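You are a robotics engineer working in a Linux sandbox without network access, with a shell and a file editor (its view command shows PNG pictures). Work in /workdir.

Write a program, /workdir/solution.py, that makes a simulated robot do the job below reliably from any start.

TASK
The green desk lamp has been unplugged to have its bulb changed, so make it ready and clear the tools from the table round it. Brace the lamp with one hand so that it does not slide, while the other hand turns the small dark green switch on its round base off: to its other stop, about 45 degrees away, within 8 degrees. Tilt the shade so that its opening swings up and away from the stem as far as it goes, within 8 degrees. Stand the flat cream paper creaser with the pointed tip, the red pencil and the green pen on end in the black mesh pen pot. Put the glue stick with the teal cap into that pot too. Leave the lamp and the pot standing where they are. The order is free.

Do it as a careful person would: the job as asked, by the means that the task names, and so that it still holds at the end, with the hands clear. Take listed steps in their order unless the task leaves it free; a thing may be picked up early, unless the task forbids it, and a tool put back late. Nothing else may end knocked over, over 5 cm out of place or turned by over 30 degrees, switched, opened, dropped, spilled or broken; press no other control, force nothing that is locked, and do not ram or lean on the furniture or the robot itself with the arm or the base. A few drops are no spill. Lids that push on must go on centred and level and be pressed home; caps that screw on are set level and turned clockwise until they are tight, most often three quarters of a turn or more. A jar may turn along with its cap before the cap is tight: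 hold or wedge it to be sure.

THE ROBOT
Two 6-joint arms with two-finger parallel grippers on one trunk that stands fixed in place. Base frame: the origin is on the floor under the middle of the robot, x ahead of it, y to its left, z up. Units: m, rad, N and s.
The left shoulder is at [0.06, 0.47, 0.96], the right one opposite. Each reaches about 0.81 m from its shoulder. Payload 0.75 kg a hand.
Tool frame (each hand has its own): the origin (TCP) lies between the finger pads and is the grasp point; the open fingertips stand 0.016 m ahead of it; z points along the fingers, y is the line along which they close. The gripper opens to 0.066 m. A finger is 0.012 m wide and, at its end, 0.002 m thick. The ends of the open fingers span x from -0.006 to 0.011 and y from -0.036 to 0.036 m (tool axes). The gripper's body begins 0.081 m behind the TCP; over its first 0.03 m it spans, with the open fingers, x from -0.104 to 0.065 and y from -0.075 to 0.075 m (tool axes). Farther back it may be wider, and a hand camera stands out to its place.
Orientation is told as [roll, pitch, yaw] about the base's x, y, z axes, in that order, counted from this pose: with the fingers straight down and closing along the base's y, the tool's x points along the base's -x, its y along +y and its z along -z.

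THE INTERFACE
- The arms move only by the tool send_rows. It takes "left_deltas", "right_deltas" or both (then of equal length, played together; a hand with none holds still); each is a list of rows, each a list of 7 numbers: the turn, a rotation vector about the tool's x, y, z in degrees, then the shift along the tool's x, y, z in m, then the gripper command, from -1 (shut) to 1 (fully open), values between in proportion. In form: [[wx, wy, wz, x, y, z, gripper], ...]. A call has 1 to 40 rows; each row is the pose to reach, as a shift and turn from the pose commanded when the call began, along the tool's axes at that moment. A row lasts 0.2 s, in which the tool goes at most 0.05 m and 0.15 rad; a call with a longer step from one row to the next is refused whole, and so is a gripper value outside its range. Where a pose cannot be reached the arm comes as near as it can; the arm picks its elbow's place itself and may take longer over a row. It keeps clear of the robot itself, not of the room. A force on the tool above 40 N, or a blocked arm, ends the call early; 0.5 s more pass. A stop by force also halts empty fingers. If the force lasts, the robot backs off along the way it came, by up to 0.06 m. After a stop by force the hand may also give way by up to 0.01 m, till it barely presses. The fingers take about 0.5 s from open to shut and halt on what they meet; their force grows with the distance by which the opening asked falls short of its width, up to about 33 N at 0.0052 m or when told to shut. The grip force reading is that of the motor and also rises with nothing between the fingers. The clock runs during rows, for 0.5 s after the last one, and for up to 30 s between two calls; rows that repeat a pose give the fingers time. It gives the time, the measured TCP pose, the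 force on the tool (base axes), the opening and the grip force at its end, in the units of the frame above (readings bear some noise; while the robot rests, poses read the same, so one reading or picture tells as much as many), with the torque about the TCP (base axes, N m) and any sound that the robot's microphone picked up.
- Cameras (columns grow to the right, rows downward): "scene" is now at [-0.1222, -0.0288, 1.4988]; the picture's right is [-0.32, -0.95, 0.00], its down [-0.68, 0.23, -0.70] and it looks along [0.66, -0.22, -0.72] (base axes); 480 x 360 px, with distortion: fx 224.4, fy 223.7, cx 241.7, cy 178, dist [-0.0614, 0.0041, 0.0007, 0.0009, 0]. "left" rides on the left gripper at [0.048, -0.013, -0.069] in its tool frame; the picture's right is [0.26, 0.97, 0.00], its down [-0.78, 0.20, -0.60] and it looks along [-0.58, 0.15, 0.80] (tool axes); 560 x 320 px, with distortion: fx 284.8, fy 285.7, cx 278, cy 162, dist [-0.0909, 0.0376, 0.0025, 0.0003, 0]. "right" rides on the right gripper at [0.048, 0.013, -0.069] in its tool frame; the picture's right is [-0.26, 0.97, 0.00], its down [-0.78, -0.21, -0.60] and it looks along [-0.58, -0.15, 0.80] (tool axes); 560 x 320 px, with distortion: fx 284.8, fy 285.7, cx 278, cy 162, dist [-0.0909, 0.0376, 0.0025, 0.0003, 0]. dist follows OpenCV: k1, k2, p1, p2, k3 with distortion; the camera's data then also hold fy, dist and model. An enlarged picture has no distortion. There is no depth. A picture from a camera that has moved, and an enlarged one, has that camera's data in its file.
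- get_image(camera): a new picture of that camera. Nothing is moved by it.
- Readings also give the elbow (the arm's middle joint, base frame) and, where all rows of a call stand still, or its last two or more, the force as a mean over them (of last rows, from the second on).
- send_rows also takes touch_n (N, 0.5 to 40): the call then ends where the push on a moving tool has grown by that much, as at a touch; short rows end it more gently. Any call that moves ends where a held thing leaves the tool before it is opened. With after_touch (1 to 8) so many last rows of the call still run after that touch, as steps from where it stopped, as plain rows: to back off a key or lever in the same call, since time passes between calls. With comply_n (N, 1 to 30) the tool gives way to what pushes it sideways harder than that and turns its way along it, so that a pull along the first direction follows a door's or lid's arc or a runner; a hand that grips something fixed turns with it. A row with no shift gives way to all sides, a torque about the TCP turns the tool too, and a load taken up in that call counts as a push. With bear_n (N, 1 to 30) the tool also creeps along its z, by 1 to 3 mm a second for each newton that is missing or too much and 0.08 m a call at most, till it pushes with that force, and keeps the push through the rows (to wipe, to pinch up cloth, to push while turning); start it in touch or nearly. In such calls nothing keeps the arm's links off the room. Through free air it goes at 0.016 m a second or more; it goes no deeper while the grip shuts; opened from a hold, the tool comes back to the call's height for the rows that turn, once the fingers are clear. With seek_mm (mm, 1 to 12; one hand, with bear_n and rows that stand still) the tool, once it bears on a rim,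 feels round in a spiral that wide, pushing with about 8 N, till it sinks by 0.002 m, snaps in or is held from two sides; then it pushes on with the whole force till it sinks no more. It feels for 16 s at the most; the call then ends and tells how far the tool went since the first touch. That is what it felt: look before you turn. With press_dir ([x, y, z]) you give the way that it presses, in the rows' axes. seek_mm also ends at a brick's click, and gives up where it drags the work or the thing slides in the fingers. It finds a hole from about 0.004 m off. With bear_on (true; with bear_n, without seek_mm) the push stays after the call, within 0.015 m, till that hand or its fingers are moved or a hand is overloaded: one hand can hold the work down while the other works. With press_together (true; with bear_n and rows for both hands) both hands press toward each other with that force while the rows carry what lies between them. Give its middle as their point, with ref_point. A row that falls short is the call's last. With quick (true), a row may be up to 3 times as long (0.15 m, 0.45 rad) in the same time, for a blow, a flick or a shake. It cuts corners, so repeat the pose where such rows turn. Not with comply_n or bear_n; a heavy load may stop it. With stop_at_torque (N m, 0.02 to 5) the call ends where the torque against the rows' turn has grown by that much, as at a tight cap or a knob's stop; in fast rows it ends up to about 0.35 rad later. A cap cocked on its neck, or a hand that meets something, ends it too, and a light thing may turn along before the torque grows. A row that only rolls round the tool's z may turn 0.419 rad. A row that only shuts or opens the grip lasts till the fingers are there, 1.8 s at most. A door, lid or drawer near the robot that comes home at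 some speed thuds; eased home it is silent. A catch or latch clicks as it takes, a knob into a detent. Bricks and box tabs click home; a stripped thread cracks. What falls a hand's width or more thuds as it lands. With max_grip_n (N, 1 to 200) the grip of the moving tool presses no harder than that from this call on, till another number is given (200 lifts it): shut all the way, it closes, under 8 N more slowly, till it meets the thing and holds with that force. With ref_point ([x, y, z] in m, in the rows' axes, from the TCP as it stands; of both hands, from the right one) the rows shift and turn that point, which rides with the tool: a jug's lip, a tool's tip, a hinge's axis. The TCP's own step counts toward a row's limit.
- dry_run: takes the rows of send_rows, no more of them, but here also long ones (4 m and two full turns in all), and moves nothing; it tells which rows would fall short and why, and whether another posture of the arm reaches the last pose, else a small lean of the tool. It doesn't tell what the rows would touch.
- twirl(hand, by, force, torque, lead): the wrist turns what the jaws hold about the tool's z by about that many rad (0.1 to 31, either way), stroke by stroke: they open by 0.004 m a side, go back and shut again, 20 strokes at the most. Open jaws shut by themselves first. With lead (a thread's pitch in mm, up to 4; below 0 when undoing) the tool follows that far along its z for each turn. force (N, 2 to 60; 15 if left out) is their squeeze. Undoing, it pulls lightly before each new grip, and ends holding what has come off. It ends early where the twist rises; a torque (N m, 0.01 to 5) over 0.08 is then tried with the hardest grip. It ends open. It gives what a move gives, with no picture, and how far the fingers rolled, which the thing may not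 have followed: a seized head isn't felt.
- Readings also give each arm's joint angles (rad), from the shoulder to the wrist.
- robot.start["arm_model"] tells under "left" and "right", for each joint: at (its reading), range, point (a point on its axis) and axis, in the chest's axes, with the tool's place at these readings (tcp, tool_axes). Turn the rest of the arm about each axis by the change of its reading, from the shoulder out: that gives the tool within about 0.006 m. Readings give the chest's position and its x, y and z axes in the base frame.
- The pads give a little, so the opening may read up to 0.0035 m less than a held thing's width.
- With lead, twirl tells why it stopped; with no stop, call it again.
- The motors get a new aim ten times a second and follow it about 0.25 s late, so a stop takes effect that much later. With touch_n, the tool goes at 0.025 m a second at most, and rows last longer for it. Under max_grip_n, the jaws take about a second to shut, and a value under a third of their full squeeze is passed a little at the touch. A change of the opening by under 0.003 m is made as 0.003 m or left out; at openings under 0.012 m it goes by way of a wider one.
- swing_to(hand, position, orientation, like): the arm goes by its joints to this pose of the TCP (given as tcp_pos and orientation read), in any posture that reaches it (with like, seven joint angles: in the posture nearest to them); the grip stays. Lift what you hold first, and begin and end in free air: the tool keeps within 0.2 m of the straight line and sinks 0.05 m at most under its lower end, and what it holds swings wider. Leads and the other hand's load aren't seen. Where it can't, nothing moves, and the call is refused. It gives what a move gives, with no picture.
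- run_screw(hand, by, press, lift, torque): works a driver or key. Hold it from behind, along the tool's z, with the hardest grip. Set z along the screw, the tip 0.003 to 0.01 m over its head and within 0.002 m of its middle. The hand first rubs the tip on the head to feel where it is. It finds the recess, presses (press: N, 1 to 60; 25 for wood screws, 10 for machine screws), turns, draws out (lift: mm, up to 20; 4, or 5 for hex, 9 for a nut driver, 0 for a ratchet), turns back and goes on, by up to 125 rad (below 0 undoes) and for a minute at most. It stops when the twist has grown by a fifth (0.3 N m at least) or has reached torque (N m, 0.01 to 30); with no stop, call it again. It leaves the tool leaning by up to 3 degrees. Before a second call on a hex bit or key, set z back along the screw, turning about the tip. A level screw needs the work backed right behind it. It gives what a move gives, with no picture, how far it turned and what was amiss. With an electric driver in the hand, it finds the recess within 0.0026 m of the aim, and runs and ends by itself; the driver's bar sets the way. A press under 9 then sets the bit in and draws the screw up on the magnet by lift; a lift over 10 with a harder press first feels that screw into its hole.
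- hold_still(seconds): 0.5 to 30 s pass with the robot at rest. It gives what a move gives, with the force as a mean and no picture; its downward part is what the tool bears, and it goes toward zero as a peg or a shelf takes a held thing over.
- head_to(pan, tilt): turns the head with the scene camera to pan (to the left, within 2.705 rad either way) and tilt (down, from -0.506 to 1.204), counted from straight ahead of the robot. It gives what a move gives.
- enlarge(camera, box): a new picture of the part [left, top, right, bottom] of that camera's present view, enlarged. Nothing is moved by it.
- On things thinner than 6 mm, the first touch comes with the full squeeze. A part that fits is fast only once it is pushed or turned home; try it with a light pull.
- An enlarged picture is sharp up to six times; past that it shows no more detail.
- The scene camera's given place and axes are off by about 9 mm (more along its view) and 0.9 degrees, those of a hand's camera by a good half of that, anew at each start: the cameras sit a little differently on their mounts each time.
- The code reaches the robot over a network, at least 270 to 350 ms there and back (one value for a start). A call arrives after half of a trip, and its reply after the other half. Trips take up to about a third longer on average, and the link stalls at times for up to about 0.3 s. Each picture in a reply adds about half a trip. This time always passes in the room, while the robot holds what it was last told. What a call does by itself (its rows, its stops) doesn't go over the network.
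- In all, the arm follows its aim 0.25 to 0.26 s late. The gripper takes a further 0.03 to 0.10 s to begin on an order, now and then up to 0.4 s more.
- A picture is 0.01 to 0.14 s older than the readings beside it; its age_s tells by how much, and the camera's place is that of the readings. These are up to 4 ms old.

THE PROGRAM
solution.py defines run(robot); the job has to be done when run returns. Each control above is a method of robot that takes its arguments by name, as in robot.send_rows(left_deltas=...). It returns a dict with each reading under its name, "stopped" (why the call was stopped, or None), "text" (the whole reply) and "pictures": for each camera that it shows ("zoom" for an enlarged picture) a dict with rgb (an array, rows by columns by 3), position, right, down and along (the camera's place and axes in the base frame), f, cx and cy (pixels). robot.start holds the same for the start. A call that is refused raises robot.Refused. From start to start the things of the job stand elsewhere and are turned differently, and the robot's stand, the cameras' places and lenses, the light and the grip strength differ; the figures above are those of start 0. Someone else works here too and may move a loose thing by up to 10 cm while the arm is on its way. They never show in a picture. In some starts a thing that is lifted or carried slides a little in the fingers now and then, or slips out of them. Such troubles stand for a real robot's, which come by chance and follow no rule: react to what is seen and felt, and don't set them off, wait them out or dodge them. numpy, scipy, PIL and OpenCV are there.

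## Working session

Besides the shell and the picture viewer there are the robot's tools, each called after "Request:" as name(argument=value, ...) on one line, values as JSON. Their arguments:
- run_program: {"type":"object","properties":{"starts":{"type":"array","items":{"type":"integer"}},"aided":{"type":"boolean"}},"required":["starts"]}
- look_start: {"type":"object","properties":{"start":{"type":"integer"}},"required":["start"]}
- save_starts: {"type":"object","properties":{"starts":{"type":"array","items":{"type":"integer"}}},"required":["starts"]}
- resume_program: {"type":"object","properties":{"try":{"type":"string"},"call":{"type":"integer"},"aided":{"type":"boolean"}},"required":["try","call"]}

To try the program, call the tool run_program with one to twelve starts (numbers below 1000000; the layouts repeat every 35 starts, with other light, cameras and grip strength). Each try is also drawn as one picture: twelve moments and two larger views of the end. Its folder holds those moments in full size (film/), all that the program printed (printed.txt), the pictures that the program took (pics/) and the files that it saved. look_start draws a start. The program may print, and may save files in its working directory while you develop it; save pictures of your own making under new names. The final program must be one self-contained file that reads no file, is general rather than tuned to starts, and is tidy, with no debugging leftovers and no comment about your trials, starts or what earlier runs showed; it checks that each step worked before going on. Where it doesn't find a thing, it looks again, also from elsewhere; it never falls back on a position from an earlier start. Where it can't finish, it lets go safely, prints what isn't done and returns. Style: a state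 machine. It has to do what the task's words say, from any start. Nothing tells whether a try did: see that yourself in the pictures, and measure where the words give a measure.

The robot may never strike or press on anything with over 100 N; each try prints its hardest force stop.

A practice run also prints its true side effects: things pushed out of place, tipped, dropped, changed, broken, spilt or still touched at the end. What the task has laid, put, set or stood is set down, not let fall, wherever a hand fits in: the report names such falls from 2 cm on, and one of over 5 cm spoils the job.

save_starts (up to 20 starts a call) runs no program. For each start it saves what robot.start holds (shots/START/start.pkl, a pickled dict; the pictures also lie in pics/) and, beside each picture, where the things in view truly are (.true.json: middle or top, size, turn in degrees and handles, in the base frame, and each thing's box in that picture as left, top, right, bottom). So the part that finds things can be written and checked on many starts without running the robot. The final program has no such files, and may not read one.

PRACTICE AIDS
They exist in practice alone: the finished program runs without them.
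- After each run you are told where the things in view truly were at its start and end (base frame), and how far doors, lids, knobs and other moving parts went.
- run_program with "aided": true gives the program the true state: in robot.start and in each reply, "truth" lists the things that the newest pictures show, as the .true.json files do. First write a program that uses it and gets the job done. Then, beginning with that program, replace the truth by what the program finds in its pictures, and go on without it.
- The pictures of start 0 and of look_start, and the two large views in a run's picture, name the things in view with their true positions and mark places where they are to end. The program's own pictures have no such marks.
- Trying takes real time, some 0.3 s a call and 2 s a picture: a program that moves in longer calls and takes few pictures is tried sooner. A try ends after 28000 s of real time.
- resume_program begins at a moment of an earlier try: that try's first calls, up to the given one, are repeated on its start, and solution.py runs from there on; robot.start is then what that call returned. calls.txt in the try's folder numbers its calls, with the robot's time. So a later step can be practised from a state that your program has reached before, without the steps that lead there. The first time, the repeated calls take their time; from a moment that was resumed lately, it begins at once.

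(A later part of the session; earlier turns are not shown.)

View /tmp/m241.png

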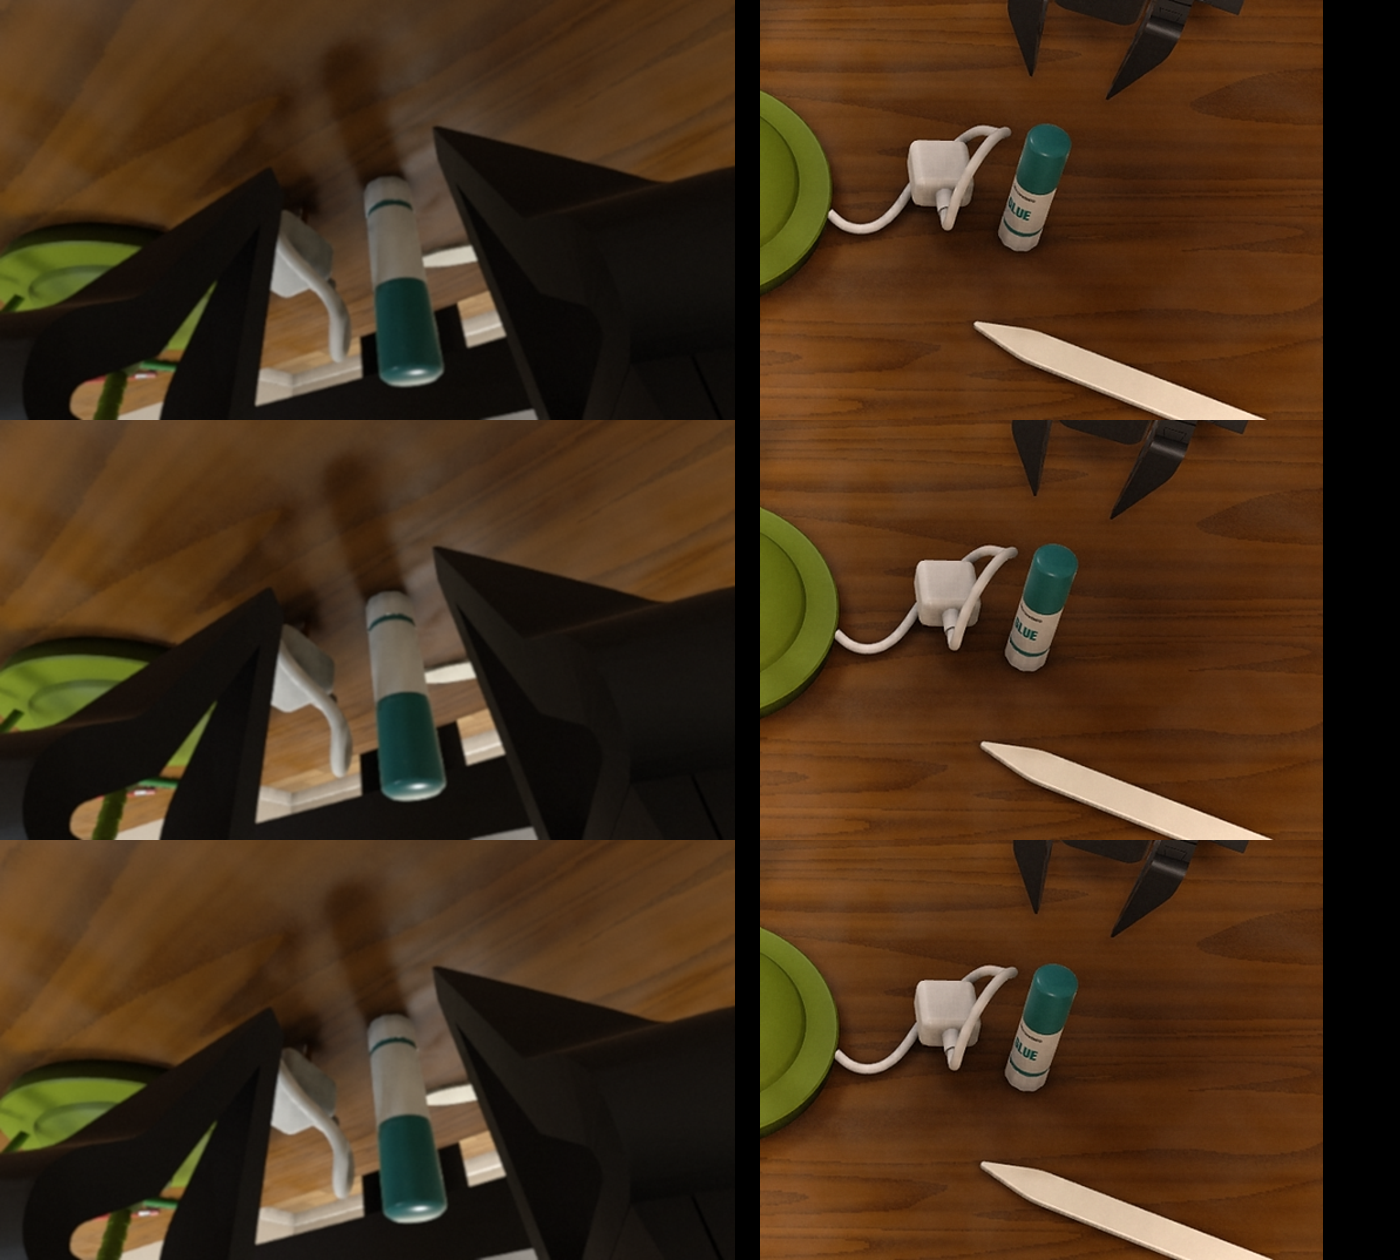

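Request:
run_program(starts=[211,212,213,214,215,216,217,218,219,220,244])

```text
start 211: the program ran to its end; ended at 782 s after 266 calls; force stops 0; side effects: none; picture: runs/028_start211/film.png
truly, at the start (base frame, m): green desk lamp middle [0.469, -0.044, 0.939], turned -171.0 degrees; lamp switch middle [0.535, -0.015, 0.79], turned to 45.0 degrees (shut 0.0, open 45.0); lamp shade middle [0.443, -0.01, 1.063], turned to 0.0 degrees (shut -35.0, open 20.0); bone folder middle [0.458, -0.267, 0.752], turned -76.0 degrees; pen pot middle [0.372, 0.276, 0.799], turned 96.0 degrees; pencil middle [0.329, 0.158, 0.754], turned 17.0 degrees; pen middle [0.358, 0.092, 0.755], turned -172.0 degrees; glue stick middle [0.332, -0.014, 0.798], turned 167.0 degrees
truly, at the end (base frame, m): green desk lamp middle [0.468, -0.044, 0.939], turned -170.0 degrees; lamp switch middle [0.537, -0.006, 0.782], turned to -0.0 degrees (shut 0.0, open 45.0); lamp shade middle [0.437, 0.018, 1.094], turned to -33.5 degrees (shut -35.0, open 20.0); bone folder middle [0.38, 0.266, 0.827], turned 170.0 degrees; pen pot middle [0.372, 0.276, 0.799], turned 96.0 degrees; pencil middle [0.358, 0.26, 0.827], turned 4.0 degrees; pen middle [0.367, 0.275, 0.814], turned 176.0 degrees; glue stick middle [0.364, 0.293, 0.803], turned -114.0 degrees
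truly, parts that move: lamp switch turns from 0 (shut) to 45 (open) degrees: 45 at the start, 0 to 45 on the way, -0 at the end; lamp shade turns from -35 (shut) to 20 (open) degrees: 0 at the start, -35 to 0.7 on the way, -33.5 at the end; glue gun trigger slides from 0 (shut) to 12 (open) mm: -0 at the start, -0 to -0 on the way, -0 at the end
Setback in reach: the paper creaser is not where it was.
The job is done.

start 212: the program ran to its end; ended at 850 s after 281 calls; force stops 0; side effects: none; picture: runs/028_start212/film.png
truly, at the start (base frame, m): green desk lamp middle [0.58, -0.03, 0.939], turned -90.0 degrees; lamp shade middle [0.542, -0.05, 1.063], turned to 0.1 degrees (shut -35.0, open 20.0); bone folder middle [0.519, -0.294, 0.752], turned -157.0 degrees; pen pot middle [0.508, 0.257, 0.799], turned 99.0 degrees; pencil middle [0.405, 0.169, 0.754], turned 120.0 degrees; pen middle [0.349, -0.038, 0.755], turned -72.0 degrees; glue stick middle [0.468, -0.079, 0.798], turned 4.0 degrees
truly, at the end (base frame, m): green desk lamp middle [0.58, -0.03, 0.939], turned -91.0 degrees; lamp switch middle [0.555, 0.045, 0.782], turned to -0.0 degrees (shut 0.0, open 45.0); lamp shade middle [0.513, -0.049, 1.095], turned to -34.5 degrees (shut -35.0, open 20.0); bone folder middle [0.494, 0.247, 0.829], turned 91.0 degrees; pen pot middle [0.508, 0.257, 0.799], turned 99.0 degrees; pencil middle [0.523, 0.266, 0.84], turned -166.0 degrees; pen middle [0.52, 0.258, 0.813], turned 117.0 degrees; glue stick middle [0.509, 0.239, 0.803], turned 42.0 degrees
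truly, parts that move: lamp shade turns from -35 (shut) to 20 (open) degrees: 0.1 at the start, -35 to 0.7 on the way, -34.5 at the end; lamp switch turns from 0 (shut) to 45 (open) degrees: 45 at the start, 0 to 45 on the way, -0 at the end
The job is done.

start 213: the program ran to its end; ended at 748 s after 259 calls; force stops 0; side effects: none; picture: runs/028_start213/film.png
truly, at the start (base frame, m): green desk lamp middle [0.506, -0.047, 0.939], turned -2.0 degrees; lamp switch middle [0.436, -0.062, 0.79], turned to 45.0 degrees (shut 0.0, open 45.0); lamp shade middle [0.524, -0.086, 1.063], turned to 0.0 degrees (shut -35.0, open 20.0); bone folder middle [0.485, -0.286, 0.752], turned -107.0 degrees; pen pot middle [0.496, 0.248, 0.799], turned 10.0 degrees; pencil middle [0.299, 0.256, 0.754], turned 87.0 degrees; pen middle [0.383, 0.096, 0.755], turned -28.0 degrees; glue stick middle [0.337, -0.059, 0.798], turned -98.0 degrees
truly, at the end (base frame, m): green desk lamp middle [0.508, -0.046, 0.939], turned 4.0 degrees; lamp switch middle [0.436, -0.078, 0.782], turned to -0.0 degrees (shut 0.0, open 45.0); lamp shade middle [0.532, -0.112, 1.095], turned to -34.7 degrees (shut -35.0, open 20.0); bone folder middle [0.49, 0.232, 0.839], turned 8.0 degrees; pen pot middle [0.496, 0.248, 0.799], turned 10.0 degrees; pencil middle [0.476, 0.247, 0.828], turned -136.0 degrees; pen middle [0.499, 0.243, 0.812], turned 132.0 degrees; glue stick middle [0.515, 0.258, 0.802], turned -7.0 degrees
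truly, parts that move: lamp switch turns from 0 (shut) to 45 (open) degrees: 45 at the start, 0 to 45 on the way, -0 at the end; lamp shade turns from -35 (shut) to 20 (open) degrees: 0 at the start, -35 to 0.7 on the way, -34.7 at the end; glue gun switch slides from 0 (shut) to 7 (open) mm: 0 at the start, 0 to 0 on the way, 0 at the end; glue gun trigger slides from 0 (shut) to 12 (open) mm: -0 at the start, -0 to -0 on the way, -0 at the end
The job is done.

start 214: the program ran to its end; ended at 808 s after 277 calls; force stops 0; side effects: none; picture: runs/028_start214/film.png
truly, at the start (base frame, m): green desk lamp middle [0.547, -0.035, 0.941], turned 135.0 degrees; lamp switch middle [0.607, -0.073, 0.791], turned to 45.0 degrees (shut 0.0, open 45.0); lamp shade middle [0.559, 0.005, 1.062], turned to 2.5 degrees (shut -35.0, open 20.0); bone folder middle [0.536, -0.206, 0.752], turned 169.0 degrees; pen pot middle [0.446, 0.203, 0.799], turned -104.0 degrees; pencil middle [0.379, 0.286, 0.754], turned -89.0 degrees; pen middle [0.299, -0.056, 0.755], turned -103.0 degrees; glue stick middle [0.382, -0.158, 0.798], turned -94.0 degrees
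truly, at the end (base frame, m): green desk lamp middle [0.542, -0.03, 0.941], turned 134.0 degrees; lamp switch middle [0.61, -0.068, 0.783], turned to -0.0 degrees (shut 0.0, open 45.0); lamp shade middle [0.578, 0.033, 1.096], turned to -34.7 degrees (shut -35.0, open 20.0); bone folder middle [0.431, 0.208, 0.829], turned -67.0 degrees; pen pot middle [0.446, 0.203, 0.799], turned -104.0 degrees; pencil middle [0.44, 0.227, 0.84], turned 13.0 degrees; pen middle [0.452, 0.201, 0.812], turned 129.0 degrees; glue stick middle [0.464, 0.213, 0.803], turned -135.0 degrees
truly, parts that move: lamp switch turns from 0 (shut) to 45 (open) degrees: 45 at the start, 0 to 45 on the way, -0 at the end; lamp shade turns from -35 (shut) to 20 (open) degrees: 2.5 at the start, -35 to 3.1 on the way, -34.7 at the end; glue gun trigger slides from 0 (shut) to 12 (open) mm: -0 at the start, -0 to -0 on the way, -0 at the end; glue gun switch slides from 0 (shut) to 7 (open) mm: 0 at the start, 0 to 0 on the way, 0 at the end
The job is done.

start 215: the program ran to its end; ended at 842 s after 282 calls; force stops 0; side effects: none; picture: runs/028_start215/film.png
truly, at the start (base frame, m): green desk lamp middle [0.59, -0.047, 0.939], turned -5.0 degrees; lamp switch middle [0.52, -0.058, 0.79], turned to 45.0 degrees (shut 0.0, open 45.0); lamp shade middle [0.606, -0.086, 1.063], turned to 0.0 degrees (shut -35.0, open 20.0); bone folder middle [0.462, -0.276, 0.752], turned 91.0 degrees; pen pot middle [0.517, 0.349, 0.799], turned 12.0 degrees; pencil middle [0.381, 0.317, 0.754], turned -68.0 degrees; pen middle [0.362, 0.074, 0.755], turned 110.0 degrees; glue stick middle [0.461, -0.102, 0.798], turned 0.0 degrees
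truly, at the end (base frame, m): green desk lamp middle [0.591, -0.046, 0.939], turned -2.0 degrees; lamp switch middle [0.516, -0.069, 0.782], turned to -0.0 degrees (shut 0.0, open 45.0); lamp shade middle [0.608, -0.113, 1.094], turned to -33.5 degrees (shut -35.0, open 20.0); bone folder middle [0.539, 0.361, 0.839], turned -71.0 degrees; pen pot middle [0.517, 0.349, 0.799], turned 12.0 degrees; pencil middle [0.524, 0.37, 0.829], turned 26.0 degrees; pen middle [0.523, 0.346, 0.814], turned -70.0 degrees; glue stick middle [0.508, 0.334, 0.802], turned 10.0 degrees
truly, parts that move: lamp switch turns from 0 (shut) to 45 (open) degrees: 45 at the start, 0 to 45 on the way, -0 at the end; lamp shade turns from -35 (shut) to 20 (open) degrees: 0 at the start, -33.8 to 0.8 on the way, -33.5 at the end; glue gun trigger slides from 0 (shut) to 12 (open) mm: -0 at the start, -0 to -0 on the way, -0 at the end
The job is done.

start 216: the program ran to its end; ended at 864 s after 299 calls; force stops 0; side effects: none; picture: runs/028_start216/film.png
truly, at the start (base frame, m): green desk lamp middle [0.544, -0.055, 0.939], turned 163.0 degrees; lamp shade middle [0.536, -0.013, 1.063], turned to 0.1 degrees (shut -35.0, open 20.0); bone folder middle [0.452, -0.321, 0.752], turned 95.0 degrees; pen pot middle [0.49, 0.275, 0.799], turned 45.0 degrees; pencil middle [0.323, 0.246, 0.754], turned 90.0 degrees; pen middle [0.341, 0.051, 0.755], turned 27.0 degrees; glue stick middle [0.306, -0.21, 0.798], turned 50.0 degrees
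truly, at the end (base frame, m): green desk lamp middle [0.545, -0.054, 0.939], turned 164.0 degrees; lamp shade middle [0.545, 0.016, 1.095], turned to -34.7 degrees (shut -35.0, open 20.0); bone folder middle [0.482, 0.257, 0.839], turned 32.0 degrees; pen pot middle [0.49, 0.275, 0.799], turned 45.0 degrees; pencil middle [0.468, 0.276, 0.828], turned -142.0 degrees; pen middle [0.494, 0.271, 0.812], turned 135.0 degrees; glue stick middle [0.509, 0.285, 0.802], turned 6.0 degrees
truly, parts that move: lamp shade turns from -35 (shut) to 20 (open) degrees: 0.1 at the start, -35 to 0.8 on the way, -34.7 at the end; lamp switch turns from 0 (shut) to 45 (open) degrees: 45 at the start, 0 to 45 on the way, -0 at the end; glue gun trigger slides from 0 (shut) to 12 (open) mm: -0 at the start, -0 to -0 on the way, -0 at the end; glue gun switch slides from 0 (shut) to 7 (open) mm: 0 at the start, 0 to 0 on the way, 0 at the end
Setback in take: the left arm was stopped: stopped in row 13 (left hand): the held thing left the tool; the commanded pose is now the measured one.
The job is done.

start 217: the program ran to its end; ended at 816 s after 280 calls; force stops 0; side effects: none; picture: runs/028_start217/film.png
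truly, at the start (base frame, m): green desk lamp middle [0.58, 0.02, 0.939], turned -90.0 degrees; lamp switch middle [0.562, 0.089, 0.79], turned to 45.0 degrees (shut 0.0, open 45.0); lamp shade middle [0.542, 0.0, 1.063], turned to 0.1 degrees (shut -35.0, open 20.0); bone folder middle [0.557, -0.263, 0.752], turned 83.0 degrees; pen pot middle [0.557, 0.177, 0.799], turned -169.0 degrees; pencil middle [0.429, 0.303, 0.754], turned 144.0 degrees; pen middle [0.403, 0.076, 0.755], turned 109.0 degrees; glue stick middle [0.465, -0.064, 0.798], turned -109.0 degrees
truly, at the end (base frame, m): green desk lamp middle [0.579, 0.021, 0.939], turned -83.0 degrees; lamp switch middle [0.544, 0.092, 0.782], turned to -0.0 degrees (shut 0.0, open 45.0); lamp shade middle [0.515, -0.007, 1.095], turned to -34.7 degrees (shut -35.0, open 20.0); bone folder middle [0.548, 0.166, 0.827], turned 86.0 degrees; pen pot middle [0.557, 0.177, 0.799], turned -169.0 degrees; pencil middle [0.55, 0.183, 0.833], turned -152.0 degrees; pen middle [0.551, 0.164, 0.817], turned -83.0 degrees; glue stick middle [0.579, 0.178, 0.802], turned -128.0 degrees
truly, parts that move: lamp switch turns from 0 (shut) to 45 (open) degrees: 45 at the start, 0 to 45 on the way, -0 at the end; lamp shade turns from -35 (shut) to 20 (open) degrees: 0.1 at the start, -35 to 0.7 on the way, -34.7 at the end
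The job is done.

start 218: the program ran to its end; ended at 766 s after 264 calls; force stops 0; side effects: none; picture: runs/028_start218/film.png
truly, at the start (base frame, m): green desk lamp middle [0.531, 0.005, 0.939], turned -176.0 degrees; lamp shade middle [0.508, 0.041, 1.063], turned to 0.1 degrees (shut -35.0, open 20.0); bone folder middle [0.447, -0.242, 0.752], turned -151.0 degrees; pen pot middle [0.456, 0.353, 0.799], turned 145.0 degrees; pencil middle [0.34, 0.15, 0.754], turned -124.0 degrees; pen middle [0.329, -0.025, 0.755], turned -94.0 degrees; glue stick middle [0.409, -0.06, 0.798], turned -109.0 degrees
truly, at the end (base frame, m): green desk lamp middle [0.528, 0.006, 0.939], turned -177.0 degrees; lamp switch middle [0.601, 0.037, 0.782], turned to -0.0 degrees (shut 0.0, open 45.0); lamp shade middle [0.504, 0.072, 1.095], turned to -34.7 degrees (shut -35.0, open 20.0); bone folder middle [0.47, 0.337, 0.827], turned 85.0 degrees; pen pot middle [0.456, 0.353, 0.799], turned 145.0 degrees; pencil middle [0.451, 0.332, 0.833], turned -40.0 degrees; pen middle [0.449, 0.347, 0.813], turned -11.0 degrees; glue stick middle [0.448, 0.372, 0.802], turned -7.0 degrees
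truly, parts that move: lamp shade turns from -35 (shut) to 20 (open) degrees: 0.1 at the start, -35 to 0.8 on the way, -34.7 at the end; lamp switch turns from 0 (shut) to 45 (open) degrees: 45 at the start, 0 to 45 on the way, -0 at the end; glue gun switch slides from 0 (shut) to 7 (open) mm: 0 at the start, 0 to 0 on the way, 0 at the end; glue gun trigger slides from 0 (shut) to 12 (open) mm: -0 at the start, -0 to -0 on the way, -0 at the end
The job is done.

start 219: the program ran to its end; ended at 970 s after 334 calls; force stops 0; side effects: none; picture: runs/028_start219/film.png
truly, at the start (base frame, m): green desk lamp middle [0.53, -0.03, 0.939], turned -90.0 degrees; lamp shade middle [0.492, -0.05, 1.063], turned to 0.1 degrees (shut -35.0, open 20.0); bone folder middle [0.463, -0.255, 0.752], turned -133.0 degrees; pen pot middle [0.478, 0.254, 0.799], turned 21.0 degrees; pencil middle [0.335, 0.082, 0.754], turned -117.0 degrees; pen middle [0.327, -0.051, 0.755], turned 32.0 degrees; glue stick middle [0.438, -0.155, 0.798], turned 20.0 degrees
truly, at the end (base frame, m): green desk lamp middle [0.53, -0.031, 0.939], turned -91.0 degrees; lamp switch middle [0.505, 0.044, 0.782], turned to -0.0 degrees (shut 0.0, open 45.0); lamp shade middle [0.463, -0.049, 1.095], turned to -34.3 degrees (shut -35.0, open 20.0); bone folder middle [0.477, 0.272, 0.83], turned -145.0 degrees; pen pot middle [0.478, 0.254, 0.799], turned 21.0 degrees; pencil middle [0.468, 0.241, 0.84], turned -160.0 degrees; pen middle [0.482, 0.25, 0.812], turned 120.0 degrees; glue stick middle [0.496, 0.265, 0.803], turned 158.0 degrees
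truly, parts that move: lamp shade turns from -35 (shut) to 20 (open) degrees: 0.1 at the start, -35 to 0.8 on the way, -34.3 at the end; lamp switch turns from 0 (shut) to 45 (open) degrees: 45 at the start, 0 to 45 on the way, -0 at the end; glue gun trigger slides from 0 (shut) to 12 (open) mm: -0 at the start, -0 to -0 on the way, -0 at the end
Setback in take: the left arm was stopped: stopped in row 6 (left hand): the held thing left the tool; the commanded pose is now the measured one.
The job is done.

start 220: the program ran to its end; ended at 883 s after 300 calls; force stops 0; side effects: none; picture: runs/028_start220/film.png
truly, at the start (base frame, m): green desk lamp middle [0.519, -0.068, 0.939], turned -147.0 degrees; lamp shade middle [0.482, -0.047, 1.063], turned to 0.1 degrees (shut -35.0, open 20.0); bone folder middle [0.485, -0.297, 0.752], turned 115.0 degrees; pen pot middle [0.433, 0.238, 0.799], turned -80.0 degrees; pencil middle [0.378, 0.149, 0.754], turned -170.0 degrees; pen middle [0.351, 0.006, 0.755], turned 103.0 degrees; glue stick middle [0.399, -0.253, 0.798], turned -18.0 degrees
truly, at the end (base frame, m): green desk lamp middle [0.515, -0.068, 0.939], turned -147.0 degrees; lamp shade middle [0.463, -0.022, 1.095], turned to -34.7 degrees (shut -35.0, open 20.0); bone folder middle [0.44, 0.255, 0.826], turned -150.0 degrees; pen pot middle [0.433, 0.238, 0.799], turned -80.0 degrees; pencil middle [0.456, 0.23, 0.83], turned -70.0 degrees; pen middle [0.444, 0.235, 0.814], turned -68.0 degrees; glue stick middle [0.435, 0.217, 0.803], turned -140.0 degrees
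truly, parts that move: lamp shade turns from -35 (shut) to 20 (open) degrees: 0.1 at the start, -35 to 0.8 on the way, -34.7 at the end; lamp switch turns from 0 (shut) to 45 (open) degrees: 45 at the start, 0 to 45 on the way, -0 at the end; glue gun trigger slides from 0 (shut) to 12 (open) mm: -0 at the start, -0 to -0 on the way, -0 at the end; glue gun switch slides from 0 (shut) to 7 (open) mm: 0 at the start, 0 to 0 on the way, 0 at the end
Setback in take: the left arm was stopped: stopped in row 8 (left hand): the held thing left the tool; the commanded pose is now the measured one.
The job is done.

start 244: the program ran to its end; ended at 917 s after 320 calls; force stops 0; side effects: none; picture: runs/028_start244/film.png
truly, at the start (base frame, m): green desk lamp middle [0.58, -0.03, 0.939], turned -90.0 degrees; lamp switch middle [0.562, 0.039, 0.79], turned to 45.0 degrees (shut 0.0, open 45.0); lamp shade middle [0.542, -0.05, 1.063], turned to 0.1 degrees (shut -35.0, open 20.0); bone folder middle [0.516, -0.316, 0.752], turned -161.0 degrees; pen pot middle [0.484, 0.215, 0.799], turned 113.0 degrees; pencil middle [0.396, 0.22, 0.754], turned -91.0 degrees; pen middle [0.386, -0.035, 0.755], turned 43.0 degrees; glue stick middle [0.401, -0.147, 0.798], turned 135.0 degrees
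truly, at the end (base frame, m): green desk lamp middle [0.58, -0.032, 0.939], turned -91.0 degrees; lamp switch middle [0.556, 0.044, 0.782], turned to -0.0 degrees (shut 0.0, open 45.0); lamp shade middle [0.513, -0.05, 1.095], turned to -34.6 degrees (shut -35.0, open 20.0); bone folder middle [0.493, 0.243, 0.837], turned 82.0 degrees; pen pot middle [0.484, 0.215, 0.799], turned 113.0 degrees; pencil middle [0.473, 0.203, 0.828], turned 86.0 degrees; pen middle [0.48, 0.205, 0.814], turned 130.0 degrees; glue stick middle [0.501, 0.205, 0.802], turned -65.0 degrees
truly, parts that move: lamp switch turns from 0 (shut) to 45 (open) degrees: 45 at the start, 0 to 45 on the way, -0 at the end; lamp shade turns from -35 (shut) to 20 (open) degrees: 0.1 at the start, -35 to 0.8 on the way, -34.6 at the end; glue gun trigger slides from 0 (shut) to 12 (open) mm: -0 at the start, -0 to -0 on the way, -0 at the end
The job is done.
```

```bash
cd /workdir && cat src/20_views.py
```

```text
# ---------------------------------------------------------------- pictures

PIXEL = 0.001


class View:
    """A picture with its camera's lens and calibrated pose."""

    def __init__(self, picture, position, axes, clear=None):
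        self.picture, self.position, self.axes = picture, position, axes
        self.rgb = picture["rgb"]
        self.size = np.array(self.rgb.shape[1::-1])
        self.focal = np.array([picture["f"], picture.get("fy", picture["f"])])
        self.centre = np.array([picture["cx"], picture["cy"]])
        self.dist = np.array(picture.get("dist", np.zeros(5)), float)
        self.clear = np.ones(self.rgb.shape[:2], np.uint8) if clear is None else clear

    @cached_property
    def colours(self):
        return colour_maps(self.rgb, self.clear > 0)

    @cached_property
    def edges(self):
        """For each pixel, the way across the edges there as a vector at twice its angle; NaN where it is unseen."""
        down, right = np.gradient(np.log(blur(self.rgb, 0.8) + 10), axis=(0, 1))
        terms = right ** 2 - down ** 2, 2 * right * down, right ** 2 + down ** 2
        cosine, sine, total = (blur(term.mean(-1), 1.3) for term in terms)
        vectors = np.dstack([cosine, sine]) / (total[..., None] + 0.0004)
        return np.where(self.clear[..., None] > 0, vectors, np.float32("nan"))

    def project(self, points):
        local = (points - self.position) @ self.axes
        depth = np.maximum(local[..., 2], 1e-4)
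        x, y = np.clip(local[..., 0] / depth, -1.6, 1.6), np.clip(local[..., 1] / depth, -1.6, 1.6)
        k1, k2, p1, p2, k3 = self.dist
        r2 = x * x + y * y
        gain = 1 + r2 * (k1 + r2 * (k2 + r2 * k3))
        bent = [x * gain + 2 * p1 * x * y + p2 * (r2 + 2 * x * x), y * gain + p1 * (r2 + 2 * y * y) + 2 * p2 * x * y]
        return np.stack(bent, -1) * self.focal + self.centre

    def colour_at(self, points, colour):
        """How well the picture fits a colour (or one for each column) at a 2-D array of points."""
        pixels = self.project(points).astype(np.float32)
        pixels[(pixels[..., 1] < 0) | (pixels[..., 1] > self.size[1] - 1)] = -1e5
        pixels[..., 1] += colour * self.size[1]
        return cv2.remap(self.colours.reshape(-1, self.size[0]), pixels, None, cv2.INTER_LINEAR, borderValue=np.nan)

    def edges_along(self, loops):
        """How well the picture's edges follow rows of points that form closed curves, from -1 to 1 at each point."""
        pixels = self.project(loops)
        x, y = np.moveaxis(unit(np.roll(pixels, 1, 1) - np.roll(pixels, -1, 1) + 1e-9), -1, 0)
        edges = cv2.remap(self.edges, pixels.astype(np.float32), None, cv2.INTER_LINEAR, borderValue=(np.nan, np.nan))
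        return edges[..., 0] * (y * y - x * x) - 2 * edges[..., 1] * x * y

    def outline(self, points):
        """The outline of a convex solid in the picture."""
        ahead = points[(points - self.position) @ self.axes[:, 2] > 0.004]
        return cv2.convexHull(np.round(self.project(ahead)).astype(np.int32)) if len(ahead) > 2 else None

    def hide(self, solids):
        """Mark what lies behind these convex solids as unseen."""
        for outline in map(self.outline, solids):
            if outline is not None:
                cv2.fillConvexPoly(self.clear, outline, 0)
        return self

    def unmasked(self):
        return View(self.picture, self.position, self.axes)

    def local_rays(self, pixels):
        lens = np.array([[self.focal[0], 0, self.centre[0]], [0, self.focal[1], self.centre[1]], [0, 0, 1]])
        flat = cv2.undistortPoints(np.array(pixels, float).reshape(-1, 1, 2), lens, self.dist).reshape(-1, 2)
        return np.c_[flat, np.ones(len(flat))]

    def on_level(self, pixels, z):
        return meet_level(self.position, self.local_rays(pixels) @ self.axes.T, z)

    def resample(self, points, image=None):
        """The picture's colours at a 2-D array of points, and which of them are seen."""
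        pixels = np.concatenate([self.project(points[k:k + 20]).astype(np.float32) for k in range(0, len(points), 20)])
        image = self.rgb if image is None else image
        return (cv2.remap(image, pixels, None, cv2.INTER_LINEAR, borderMode=cv2.BORDER_REPLICATE),
                cv2.remap(self.clear, pixels, None, cv2.INTER_NEAREST) > 0)


def meet_level(origin, rays, z):
    return origin + rays * ((z - origin[2]) / rays[..., 2:])


def camera_axes(picture):
    return turn(turn_vector(np.array([picture["right"], picture["down"], picture["along"]]).T))


def level_grid(low, high, z):
    """Points of a level patch: rows run along x, columns along y."""
    x, y = np.meshgrid(*[np.arange(start, end - 1e-6, PIXEL) for start, end in zip(low, high)], indexing="ij")
    return np.stack([x, y, np.full_like(x, z)], -1).astype(np.float32)


def blur(image, sigma):
    return cv2.GaussianBlur(image.astype(np.float32), (0, 0), sigma)


def shrink(mask, size):
    return cv2.erode(mask.astype(np.uint8), np.ones((size, size), np.uint8)) > 0


def wooden(image, warmth=1.14):
    r, g, b = np.moveaxis(blur(image, 1.2), -1, 0)
    return (r > 1.06 * g) & (r > warmth * b) & (r > 18) & (r < 2.8 * g)


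def ramp(value, low, high):
    return np.clip((value - low) / (high - low), 0, 1)


LAMP_GREEN, DARK_GREEN, RED, PEN_GREEN, TEAL, WHITE, BLACK, GREY = range(8)


def colour_maps(image, seen):
    """How well each pixel fits each of the colours above, from 0 to 1; NaN where it is unseen."""
    r, g, b = np.moveaxis(np.log(blur(image, 0.8) + 4), -1, 0)
    green, blue = g - r, b - g
    wood = (green < -0.25) & (green > -0.8) & (blue < -0.45) & seen
    level = np.median(r[wood]) if wood.mean() > 0.03 else 4.75
    lit = ramp(g - level, -1.9, -1.4)
    pale = ramp(np.abs(green), 0.3, 0.15) * ramp(np.abs(blue), 0.45, 0.25)
    maps = np.array([
        ramp(green, -0.22, -0.02) * ramp(blue, -0.3, -0.55) * lit,
        ramp(green, 0.15, 0.45) * ramp(blue, -0.3, -0.55),
        ramp(blue - green, 0.1, 0.6) * ramp(green, -0.2, -0.4),
        ramp(green, -0.05, 0.25) * ramp(blue, -1.0, -0.75) * ramp(blue, 0.0, -0.15) * lit,
        ramp(green, 0.2, 0.5) * ramp(blue, -0.45, -0.28) * lit,
        ramp(b - level, -0.55, 0.75) * pale,
        ramp(r - level, 0.15, -0.85),
        ramp(b - r, -0.7, 0.0) * ramp(g - level, 0.7, 0.3)], np.float32)
    return np.where(seen, maps, np.float32("nan"))


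def grain(image, seen):
    """The wood's grain with even contrast, and where there is wood."""
    mask = shrink(wooden(image) & seen, 5)
    grey = np.log(image.astype(np.float32) @ np.float32([0.5, 0.4, 0.1]) + 5) * mask
    band = mask * (blur(grey, 1) / (blur(mask, 1) + 1e-4) - blur(grey, 4) / (blur(mask, 4) + 1e-4))
    return band / np.sqrt(blur(band * band, 10) + 1e-5), mask


class TableMap(View):
    """Enlarged scene pictures, stitched into what that camera would see looking straight down."""

    LOW, HIGH = np.array([0.15, -0.55]), np.array([0.85, 0.60])

    def __init__(self, views):
        self.points = level_grid(self.LOW, self.HIGH, TABLE)
        position, self.scene_axes = views[0].position, views[0].axes
        total, weight = 0, 0
        for view in views:
            image, seen = view.resample(self.points)
            share = cv2.distanceTransform(seen.astype(np.uint8), cv2.DIST_L2, 3).clip(0, 200)
            total, weight = total + image * share[..., None], weight + share
        row, column = (position[:2] - self.LOW) / PIXEL
        picture = {"rgb": (total / np.maximum(weight, 1e-3)[..., None]).astype(np.uint8),
                   "f": (position[2] - TABLE) / PIXEL, "cx": column, "cy": row}
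        super().__init__(picture, position, np.array([[0, 1, 0], [1, 0, 0], [0, 0, -1.0]]),
                         (weight > 0).astype(np.uint8))
        self.grain, self.wood = grain(self.rgb, weight > 0)

    def cell(self, point):
        index = np.round((np.asarray(point)[..., :2] - self.LOW) / PIXEL).astype(int)
        return np.clip(index, 0, np.array(self.clear.shape) - 1)

    def scene_rays(self, points):
        return (points - self.position) @ self.scene_axes

    def match(self, view, scene_pose, reach, tolerance):
        """Pixels of a hand picture whose grain is found in the map, with the scene camera's rays to it."""
        (top, left), (bottom, right) = self.cell(view.position - 0.4), self.cell(view.position + 0.4)
        points = self.points[top:bottom, left:right]

        def corrected(map_points):
            return meet_level(scene_pose[0], self.scene_rays(map_points) @ scene_pose[1].T, TABLE)

        image, seen = view.resample(corrected(points))
        distance = length(points - view.position)
        band, mask = grain(image, seen & (distance < min(0.48, 3.0 * (view.position[2] - TABLE))))
        padded = np.pad(self.grain, reach)[top:, left:]
        half = 24 if mask.sum() > 20000 else 15
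        step = int(np.clip(np.sqrt(mask.sum() / 150), 7, 24))
        found = []
        for i in range(half, band.shape[0] - half, step):
            for j in range(half, band.shape[1] - half, step):
                patch = np.s_[i - half:i + half + 1, j - half:j + half + 1]
                if mask[patch].mean() < 0.6:
                    continue
                window = padded[i - half:i + half + 1 + 2 * reach, j - half:j + half + 1 + 2 * reach]
                fit = cv2.matchTemplate(window, band[patch], cv2.TM_CCOEFF_NORMED)
                _, best, _, (col, row) = cv2.minMaxLoc(fit)
                if best > 0.33 and 0 < col < 2 * reach and 0 < row < 2 * reach:
                    shift = [row - reach + peak(*fit[row - 1:row + 2, col]),
                             col - reach + peak(*fit[row, col - 1:col + 2]), 0]
                    found.append((points[i, j], points[i, j] + PIXEL * np.array(shift)))
        if len(found) < 12:
            return None
        expected, actual = np.array(found).transpose(1, 0, 2)
        _, agree = cv2.findHomography(expected[:, :2] / PIXEL, actual[:, :2] / PIXEL, cv2.RANSAC, tolerance / PIXEL)
        if agree is None or agree.sum() < max(12, 0.2 * len(found)):
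            return None
        agree = agree.ravel() > 0
        return view.local_rays(view.project(corrected(expected[agree]))), self.scene_rays(actual[agree])


def peak(before, best, after):
    return 0.5 * (before - after) / (before - 2 * best + after - 1e-9)


# ---------------------------------------------------------------- calibration

# Outline of the two open fingertips as the right hand's camera sees them (tool axes).
FINGER_OUTLINES = np.array([
    [(15.3, -49.1, -20), (8.2, -32.1, 16), (-1.7, -32.2, 16), (-7.2, -30.6, -20)],
    [(-17.4, 37.2, -20), (-1.4, 32.7, 16), (8.5, 32.9, 16), (14.6, 51.6, -20)]]) / 1000


class Calibration:
    """Running estimate of what the readings get wrong.

    It holds the pose error of the scene camera and, for each arm, the joints' zero errors, their
    sag under load and the pose error of the hand camera. Each hand picture that is matched with
    the table map refines it; the joints' play at that moment is estimated along with it.
    """

    SCENE_SPREAD = [0.012] * 3 + [0.01] * 3
    ARM_SPREAD = [0.015, 0.015, 0.02, 0.04, 0.03, 0.08] + [0.002, 0.003, 0.006, 0.006] + [0.005] * 3 + [0.006] * 3
    PLAY = np.array([0.002, 0.0015, 0.002, 0.002, 0.003, 0.0025])

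    def __init__(self):
        self.state = np.zeros(6 + 2 * len(self.ARM_SPREAD))
        self.information = np.diag(np.array(self.SCENE_SPREAD + 2 * self.ARM_SPREAD) ** -2.0)
        self.play = {side: np.zeros(6) for side in SIDES.values()}
        self.matches = {side: 0 for side in SIDES.values()}
        self.mount = {}

    def part(self, side):
        start = 6 + (side < 0) * len(self.ARM_SPREAD)
        return slice(start, start + len(self.ARM_SPREAD))

    def scene_pose(self, position, axes, state=None):
        error = (self.state if state is None else state)[:6]
        return position + axes @ error[:3], axes @ turn(error[3:])

    def scene_view(self, picture):
        return View(picture, *self.scene_pose(np.array(picture["position"]), camera_axes(picture)))

    def joint_errors(self, side, q, state=None, play=None):
        error = (self.state if state is None else state)[self.part(side)]
        return error[:6] + np.r_[0, error[6:10] * joint_loads(side, q), 0] + (self.play[side] if play is None else play)

    def camera_in_tool(self, side, state=None):
        error = (self.state if state is None else state)[self.part(side)]
        position, axes = self.mount[side]
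        return position + error[10:13], turn(error[13:]) @ axes

    def hand_pose(self, side, q, state=None, play=None):
        tcp, axes, _, _ = forward(side, q + self.joint_errors(side, q, state, play))
        position, lens_axes = self.camera_in_tool(side, state)
        return tcp + axes @ position, axes @ lens_axes

    def update(self, side, misfit):
        """Gauss-Newton steps on misfit(state, play), weighed against what is known so far."""
        count = len(self.state)
        prior = np.zeros((count + 6, count + 6))
        prior[:count, :count], prior[count:, count:] = self.information, np.diag(self.PLAY ** -2)
        start = np.r_[self.state, np.zeros(6)]
        active = np.r_[:6, self.part(side), count:count + 6]
        z = start.copy()
        for _ in range(3):
            residual = misfit(z[:count], z[count:])
            slope = np.zeros((len(residual), len(z)))
            for k in active:
                nudged = z + 1e-6 * (np.arange(len(z)) == k)
                slope[:, k] = (misfit(nudged[:count], nudged[count:]) - residual) / 1e-6
            total = prior + slope.T @ slope
            z = z - np.linalg.solve(total, prior @ (z - start) + slope.T @ residual)
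        information = np.linalg.inv(np.linalg.inv(total)[:count, :count])
        return z[:count], z[count:], information, (z - start) @ prior @ (z - start)

    def register(self, side, q, picture, clear, table, scene_picture):
        """Match a hand picture with the map and learn from it. Tells whether that worked."""
        state, play = self.state, self.play[side]
        scene = np.array(scene_picture["position"]), camera_axes(scene_picture)
        stages = [(14, 0.0015, [0]), (5, 0.001, [0])]
        if self.matches[side] < 2:
            stages.insert(0, (55, 0.002, [0] if self.matches[side] else np.arange(-0.12, 0.13, 0.04)))
        for reach, tolerance, rolls in stages:
            views = [View(picture, *self.hand_pose(side, q + roll * np.eye(6)[5], state, play), clear)
                     for roll in rolls]
            found = [table.match(view, self.scene_pose(*scene, state), reach, tolerance) for view in views]
            if not any(found):
                return False
            hand_rays, scene_rays = max(filter(None, found), key=lambda pairs: len(pairs[0]))
            noise = np.array([0.0004, 0.0007]) * np.sqrt(max(1, len(hand_rays) / 12))

            def misfit(state, play):
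                position, axes = self.hand_pose(side, q, state, play)
                origin, scene_axes = self.scene_pose(*scene, state)
                by_hand = meet_level(position, hand_rays @ axes.T, TABLE)
                gap = by_hand - meet_level(origin, scene_rays @ scene_axes.T, TABLE)
                return (gap[:, :2] / noise).ravel()

            state, play, information, surprise = self.update(side, misfit)
        if surprise > 120:
            return False
        self.state, self.play[side], self.information = state, play, information
        self.matches[side] += 1
        return True

    def fit_fingertips(self, side, picture):
        """Find where the hand camera sits from the outline of the open fingers."""
        red = blur(np.log(picture["rgb"][..., 0] + 10.0), 0.8)
        view = View(picture, *self.mount[side])
        corners = FINGER_OUTLINES * [1, -side, 1]
        points = np.concatenate([np.linspace(finger[k], finger[k + 1], n)[1:-1]
                                 for finger in corners for k, n in enumerate((22, 10, 22))])
        along = np.concatenate([np.tile(finger[k + 1] - finger[k], (n - 2, 1))
                                for finger in corners for k, n in enumerate((22, 10, 22))])
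        outward = -side * unit(view.project(points + 0.01 * along) - view.project(points)) @ [[0, -1], [1, 0]]

        def sharpness(shifts, width):
            pixels = view.project(points - shifts[:, None])
            return np.tanh(2 * (sample(red, pixels + width * outward) - sample(red, pixels - width * outward))).mean(1)

        shift = np.zeros(3)
        for span, step, width in ((0.016, 0.001, 3.0), (0.0015, 0.00025, 1.2)):
            shifts = shift + np.array(combinations(*[np.arange(-span, span + step / 2, step)] * 3)).T
            edge = np.concatenate([sharpness(some, width) for some in np.array_split(shifts, 20)])
            shift = shifts[edge.argmax()]
        if edge.max() < 0.35:
            return
        seen = view.project(corners.reshape(-1, 3) - shift)

        def misfit(state, _):
            placed = View(picture, *self.camera_in_tool(side, state))
            return ((placed.project(corners.reshape(-1, 3)) - seen) / 2.5).ravel()

        self.state, _, self.information, _ = self.update(side, misfit)


def sample(image, pixels):
    return map_coordinates(image, [pixels[..., 1], pixels[..., 0]], order=1, mode="nearest")
```

```bash
cd /workdir && for r in 027_start237 028_start216 028_start219 028_start220 027_start241 026_start228; do echo == $r; grep -n hold_still runs/$r/calls.txt | tr '\n' ';'; echo; done; python3 - <<'E'
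import glob,os,re
for r in ['027_start237','028_start216','028_start219','028_start220','027_start241']:
    calls=[l.split() for l in open(f'/workdir/runs/{r}/calls.txt')]
    pics=sorted(os.path.basename(p) for p in glob.glob(f'/workdir/runs/{r}/pics/*.png'))
    pics=[p for p in pics if not p.startswith('000')]
    pc=[int(c[0]) for c in calls if c[3] in('get_image','enlarge')]
    print(r,len(pics),len(pc))
    hs=[int(c[0]) for c in calls if c[3]=='hold_still']
    if len(pics)==len(pc):
        for h in hs: print('  ',h,[(c,p) for c,p in zip(pc,pics) if h-10<c<h+7])
E
```

```text
== 027_start237
185:185 591.2 s hold_still;
== 028_start216
262:262 767.5 s hold_still;
== 028_start219
174:174 526.6 s hold_still;
== 028_start220
262:262 785.4 s hold_still;
== 027_start241
50:50 175.6 s hold_still;59:59 211.4 s hold_still;68:68 250.8 s hold_still;145:145 491.9 s hold_still;268:268 848.5 s hold_still;310:310 965.8 s hold_still;
== 026_start228
146:146 475.2 s hold_still;268:268 835.6 s hold_still;
027_start237 118 118
   185 [(177, '212_right.png'), (178, '213_zoom.png'), (188, '224_zoom.png'), (189, '225_zoom.png'), (190, '226_zoom.png')]
028_start216 127 127
   262 [(254, '295_left.png'), (255, '296_zoom.png'), (265, '306_zoom.png'), (266, '307_zoom.png'), (267, '308_zoom.png')]
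028_start219 136 136
   174 [(165, '198_zoom.png'), (168, '202_left.png'), (169, '203_zoom.png'), (178, '212_zoom.png'), (179, '213_zoom.png'), (180, '214_zoom.png')]
028_start220 127 127
   262 [(253, '293_left.png'), (254, '294_zoom.png'), (265, '306_zoom.png'), (266, '307_zoom.png'), (267, '308_zoom.png')]
027_start241 163 163
   50 [(42, '054_zoom.png'), (43, '055_zoom.png'), (44, '056_zoom.png'), (45, '057_zoom.png'), (48, '062_right.png'), (49, '063_zoom.png'), (52, '068_zoom.png'), (53, '069_zoom.png'), (54, '070_zoom.png')]
   59 [(52, '068_zoom.png'), (53, '069_zoom.png'), (54, '070_zoom.png'), (57, '074_right.png'), (58, '075_zoom.png'), (61, '079_zoom.png'), (62, '080_zoom.png'), (63, '081_zoom.png')]
   68 [(61, '079_zoom.png'), (62, '080_zoom.png'), (63, '081_zoom.png'), (66, '085_right.png'), (67, '086_zoom.png'), (70, '090_zoom.png'), (71, '091_zoom.png'), (72, '092_zoom.png')]
   145 [(139, '169_left.png'), (140, '170_zoom.png'), (148, '179_zoom.png'), (149, '180_zoom.png'), (150, '181_zoom.png')]
   268 [(262, '302_right.png'), (264, '304_right.png'), (266, '306_right.png'), (269, '309_zoom.png'), (270, '310_zoom.png'), (271, '311_zoom.png'), (274, '315_left.png')]
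   310 [(302, '344_zoom.png'), (303, '345_zoom.png'), (304, '346_zoom.png'), (305, '347_zoom.png'), (308, '351_right.png'), (309, '352_zoom.png'), (312, '355_zoom.png'), (313, '356_zoom.png'), (314, '357_zoom.png')]
```

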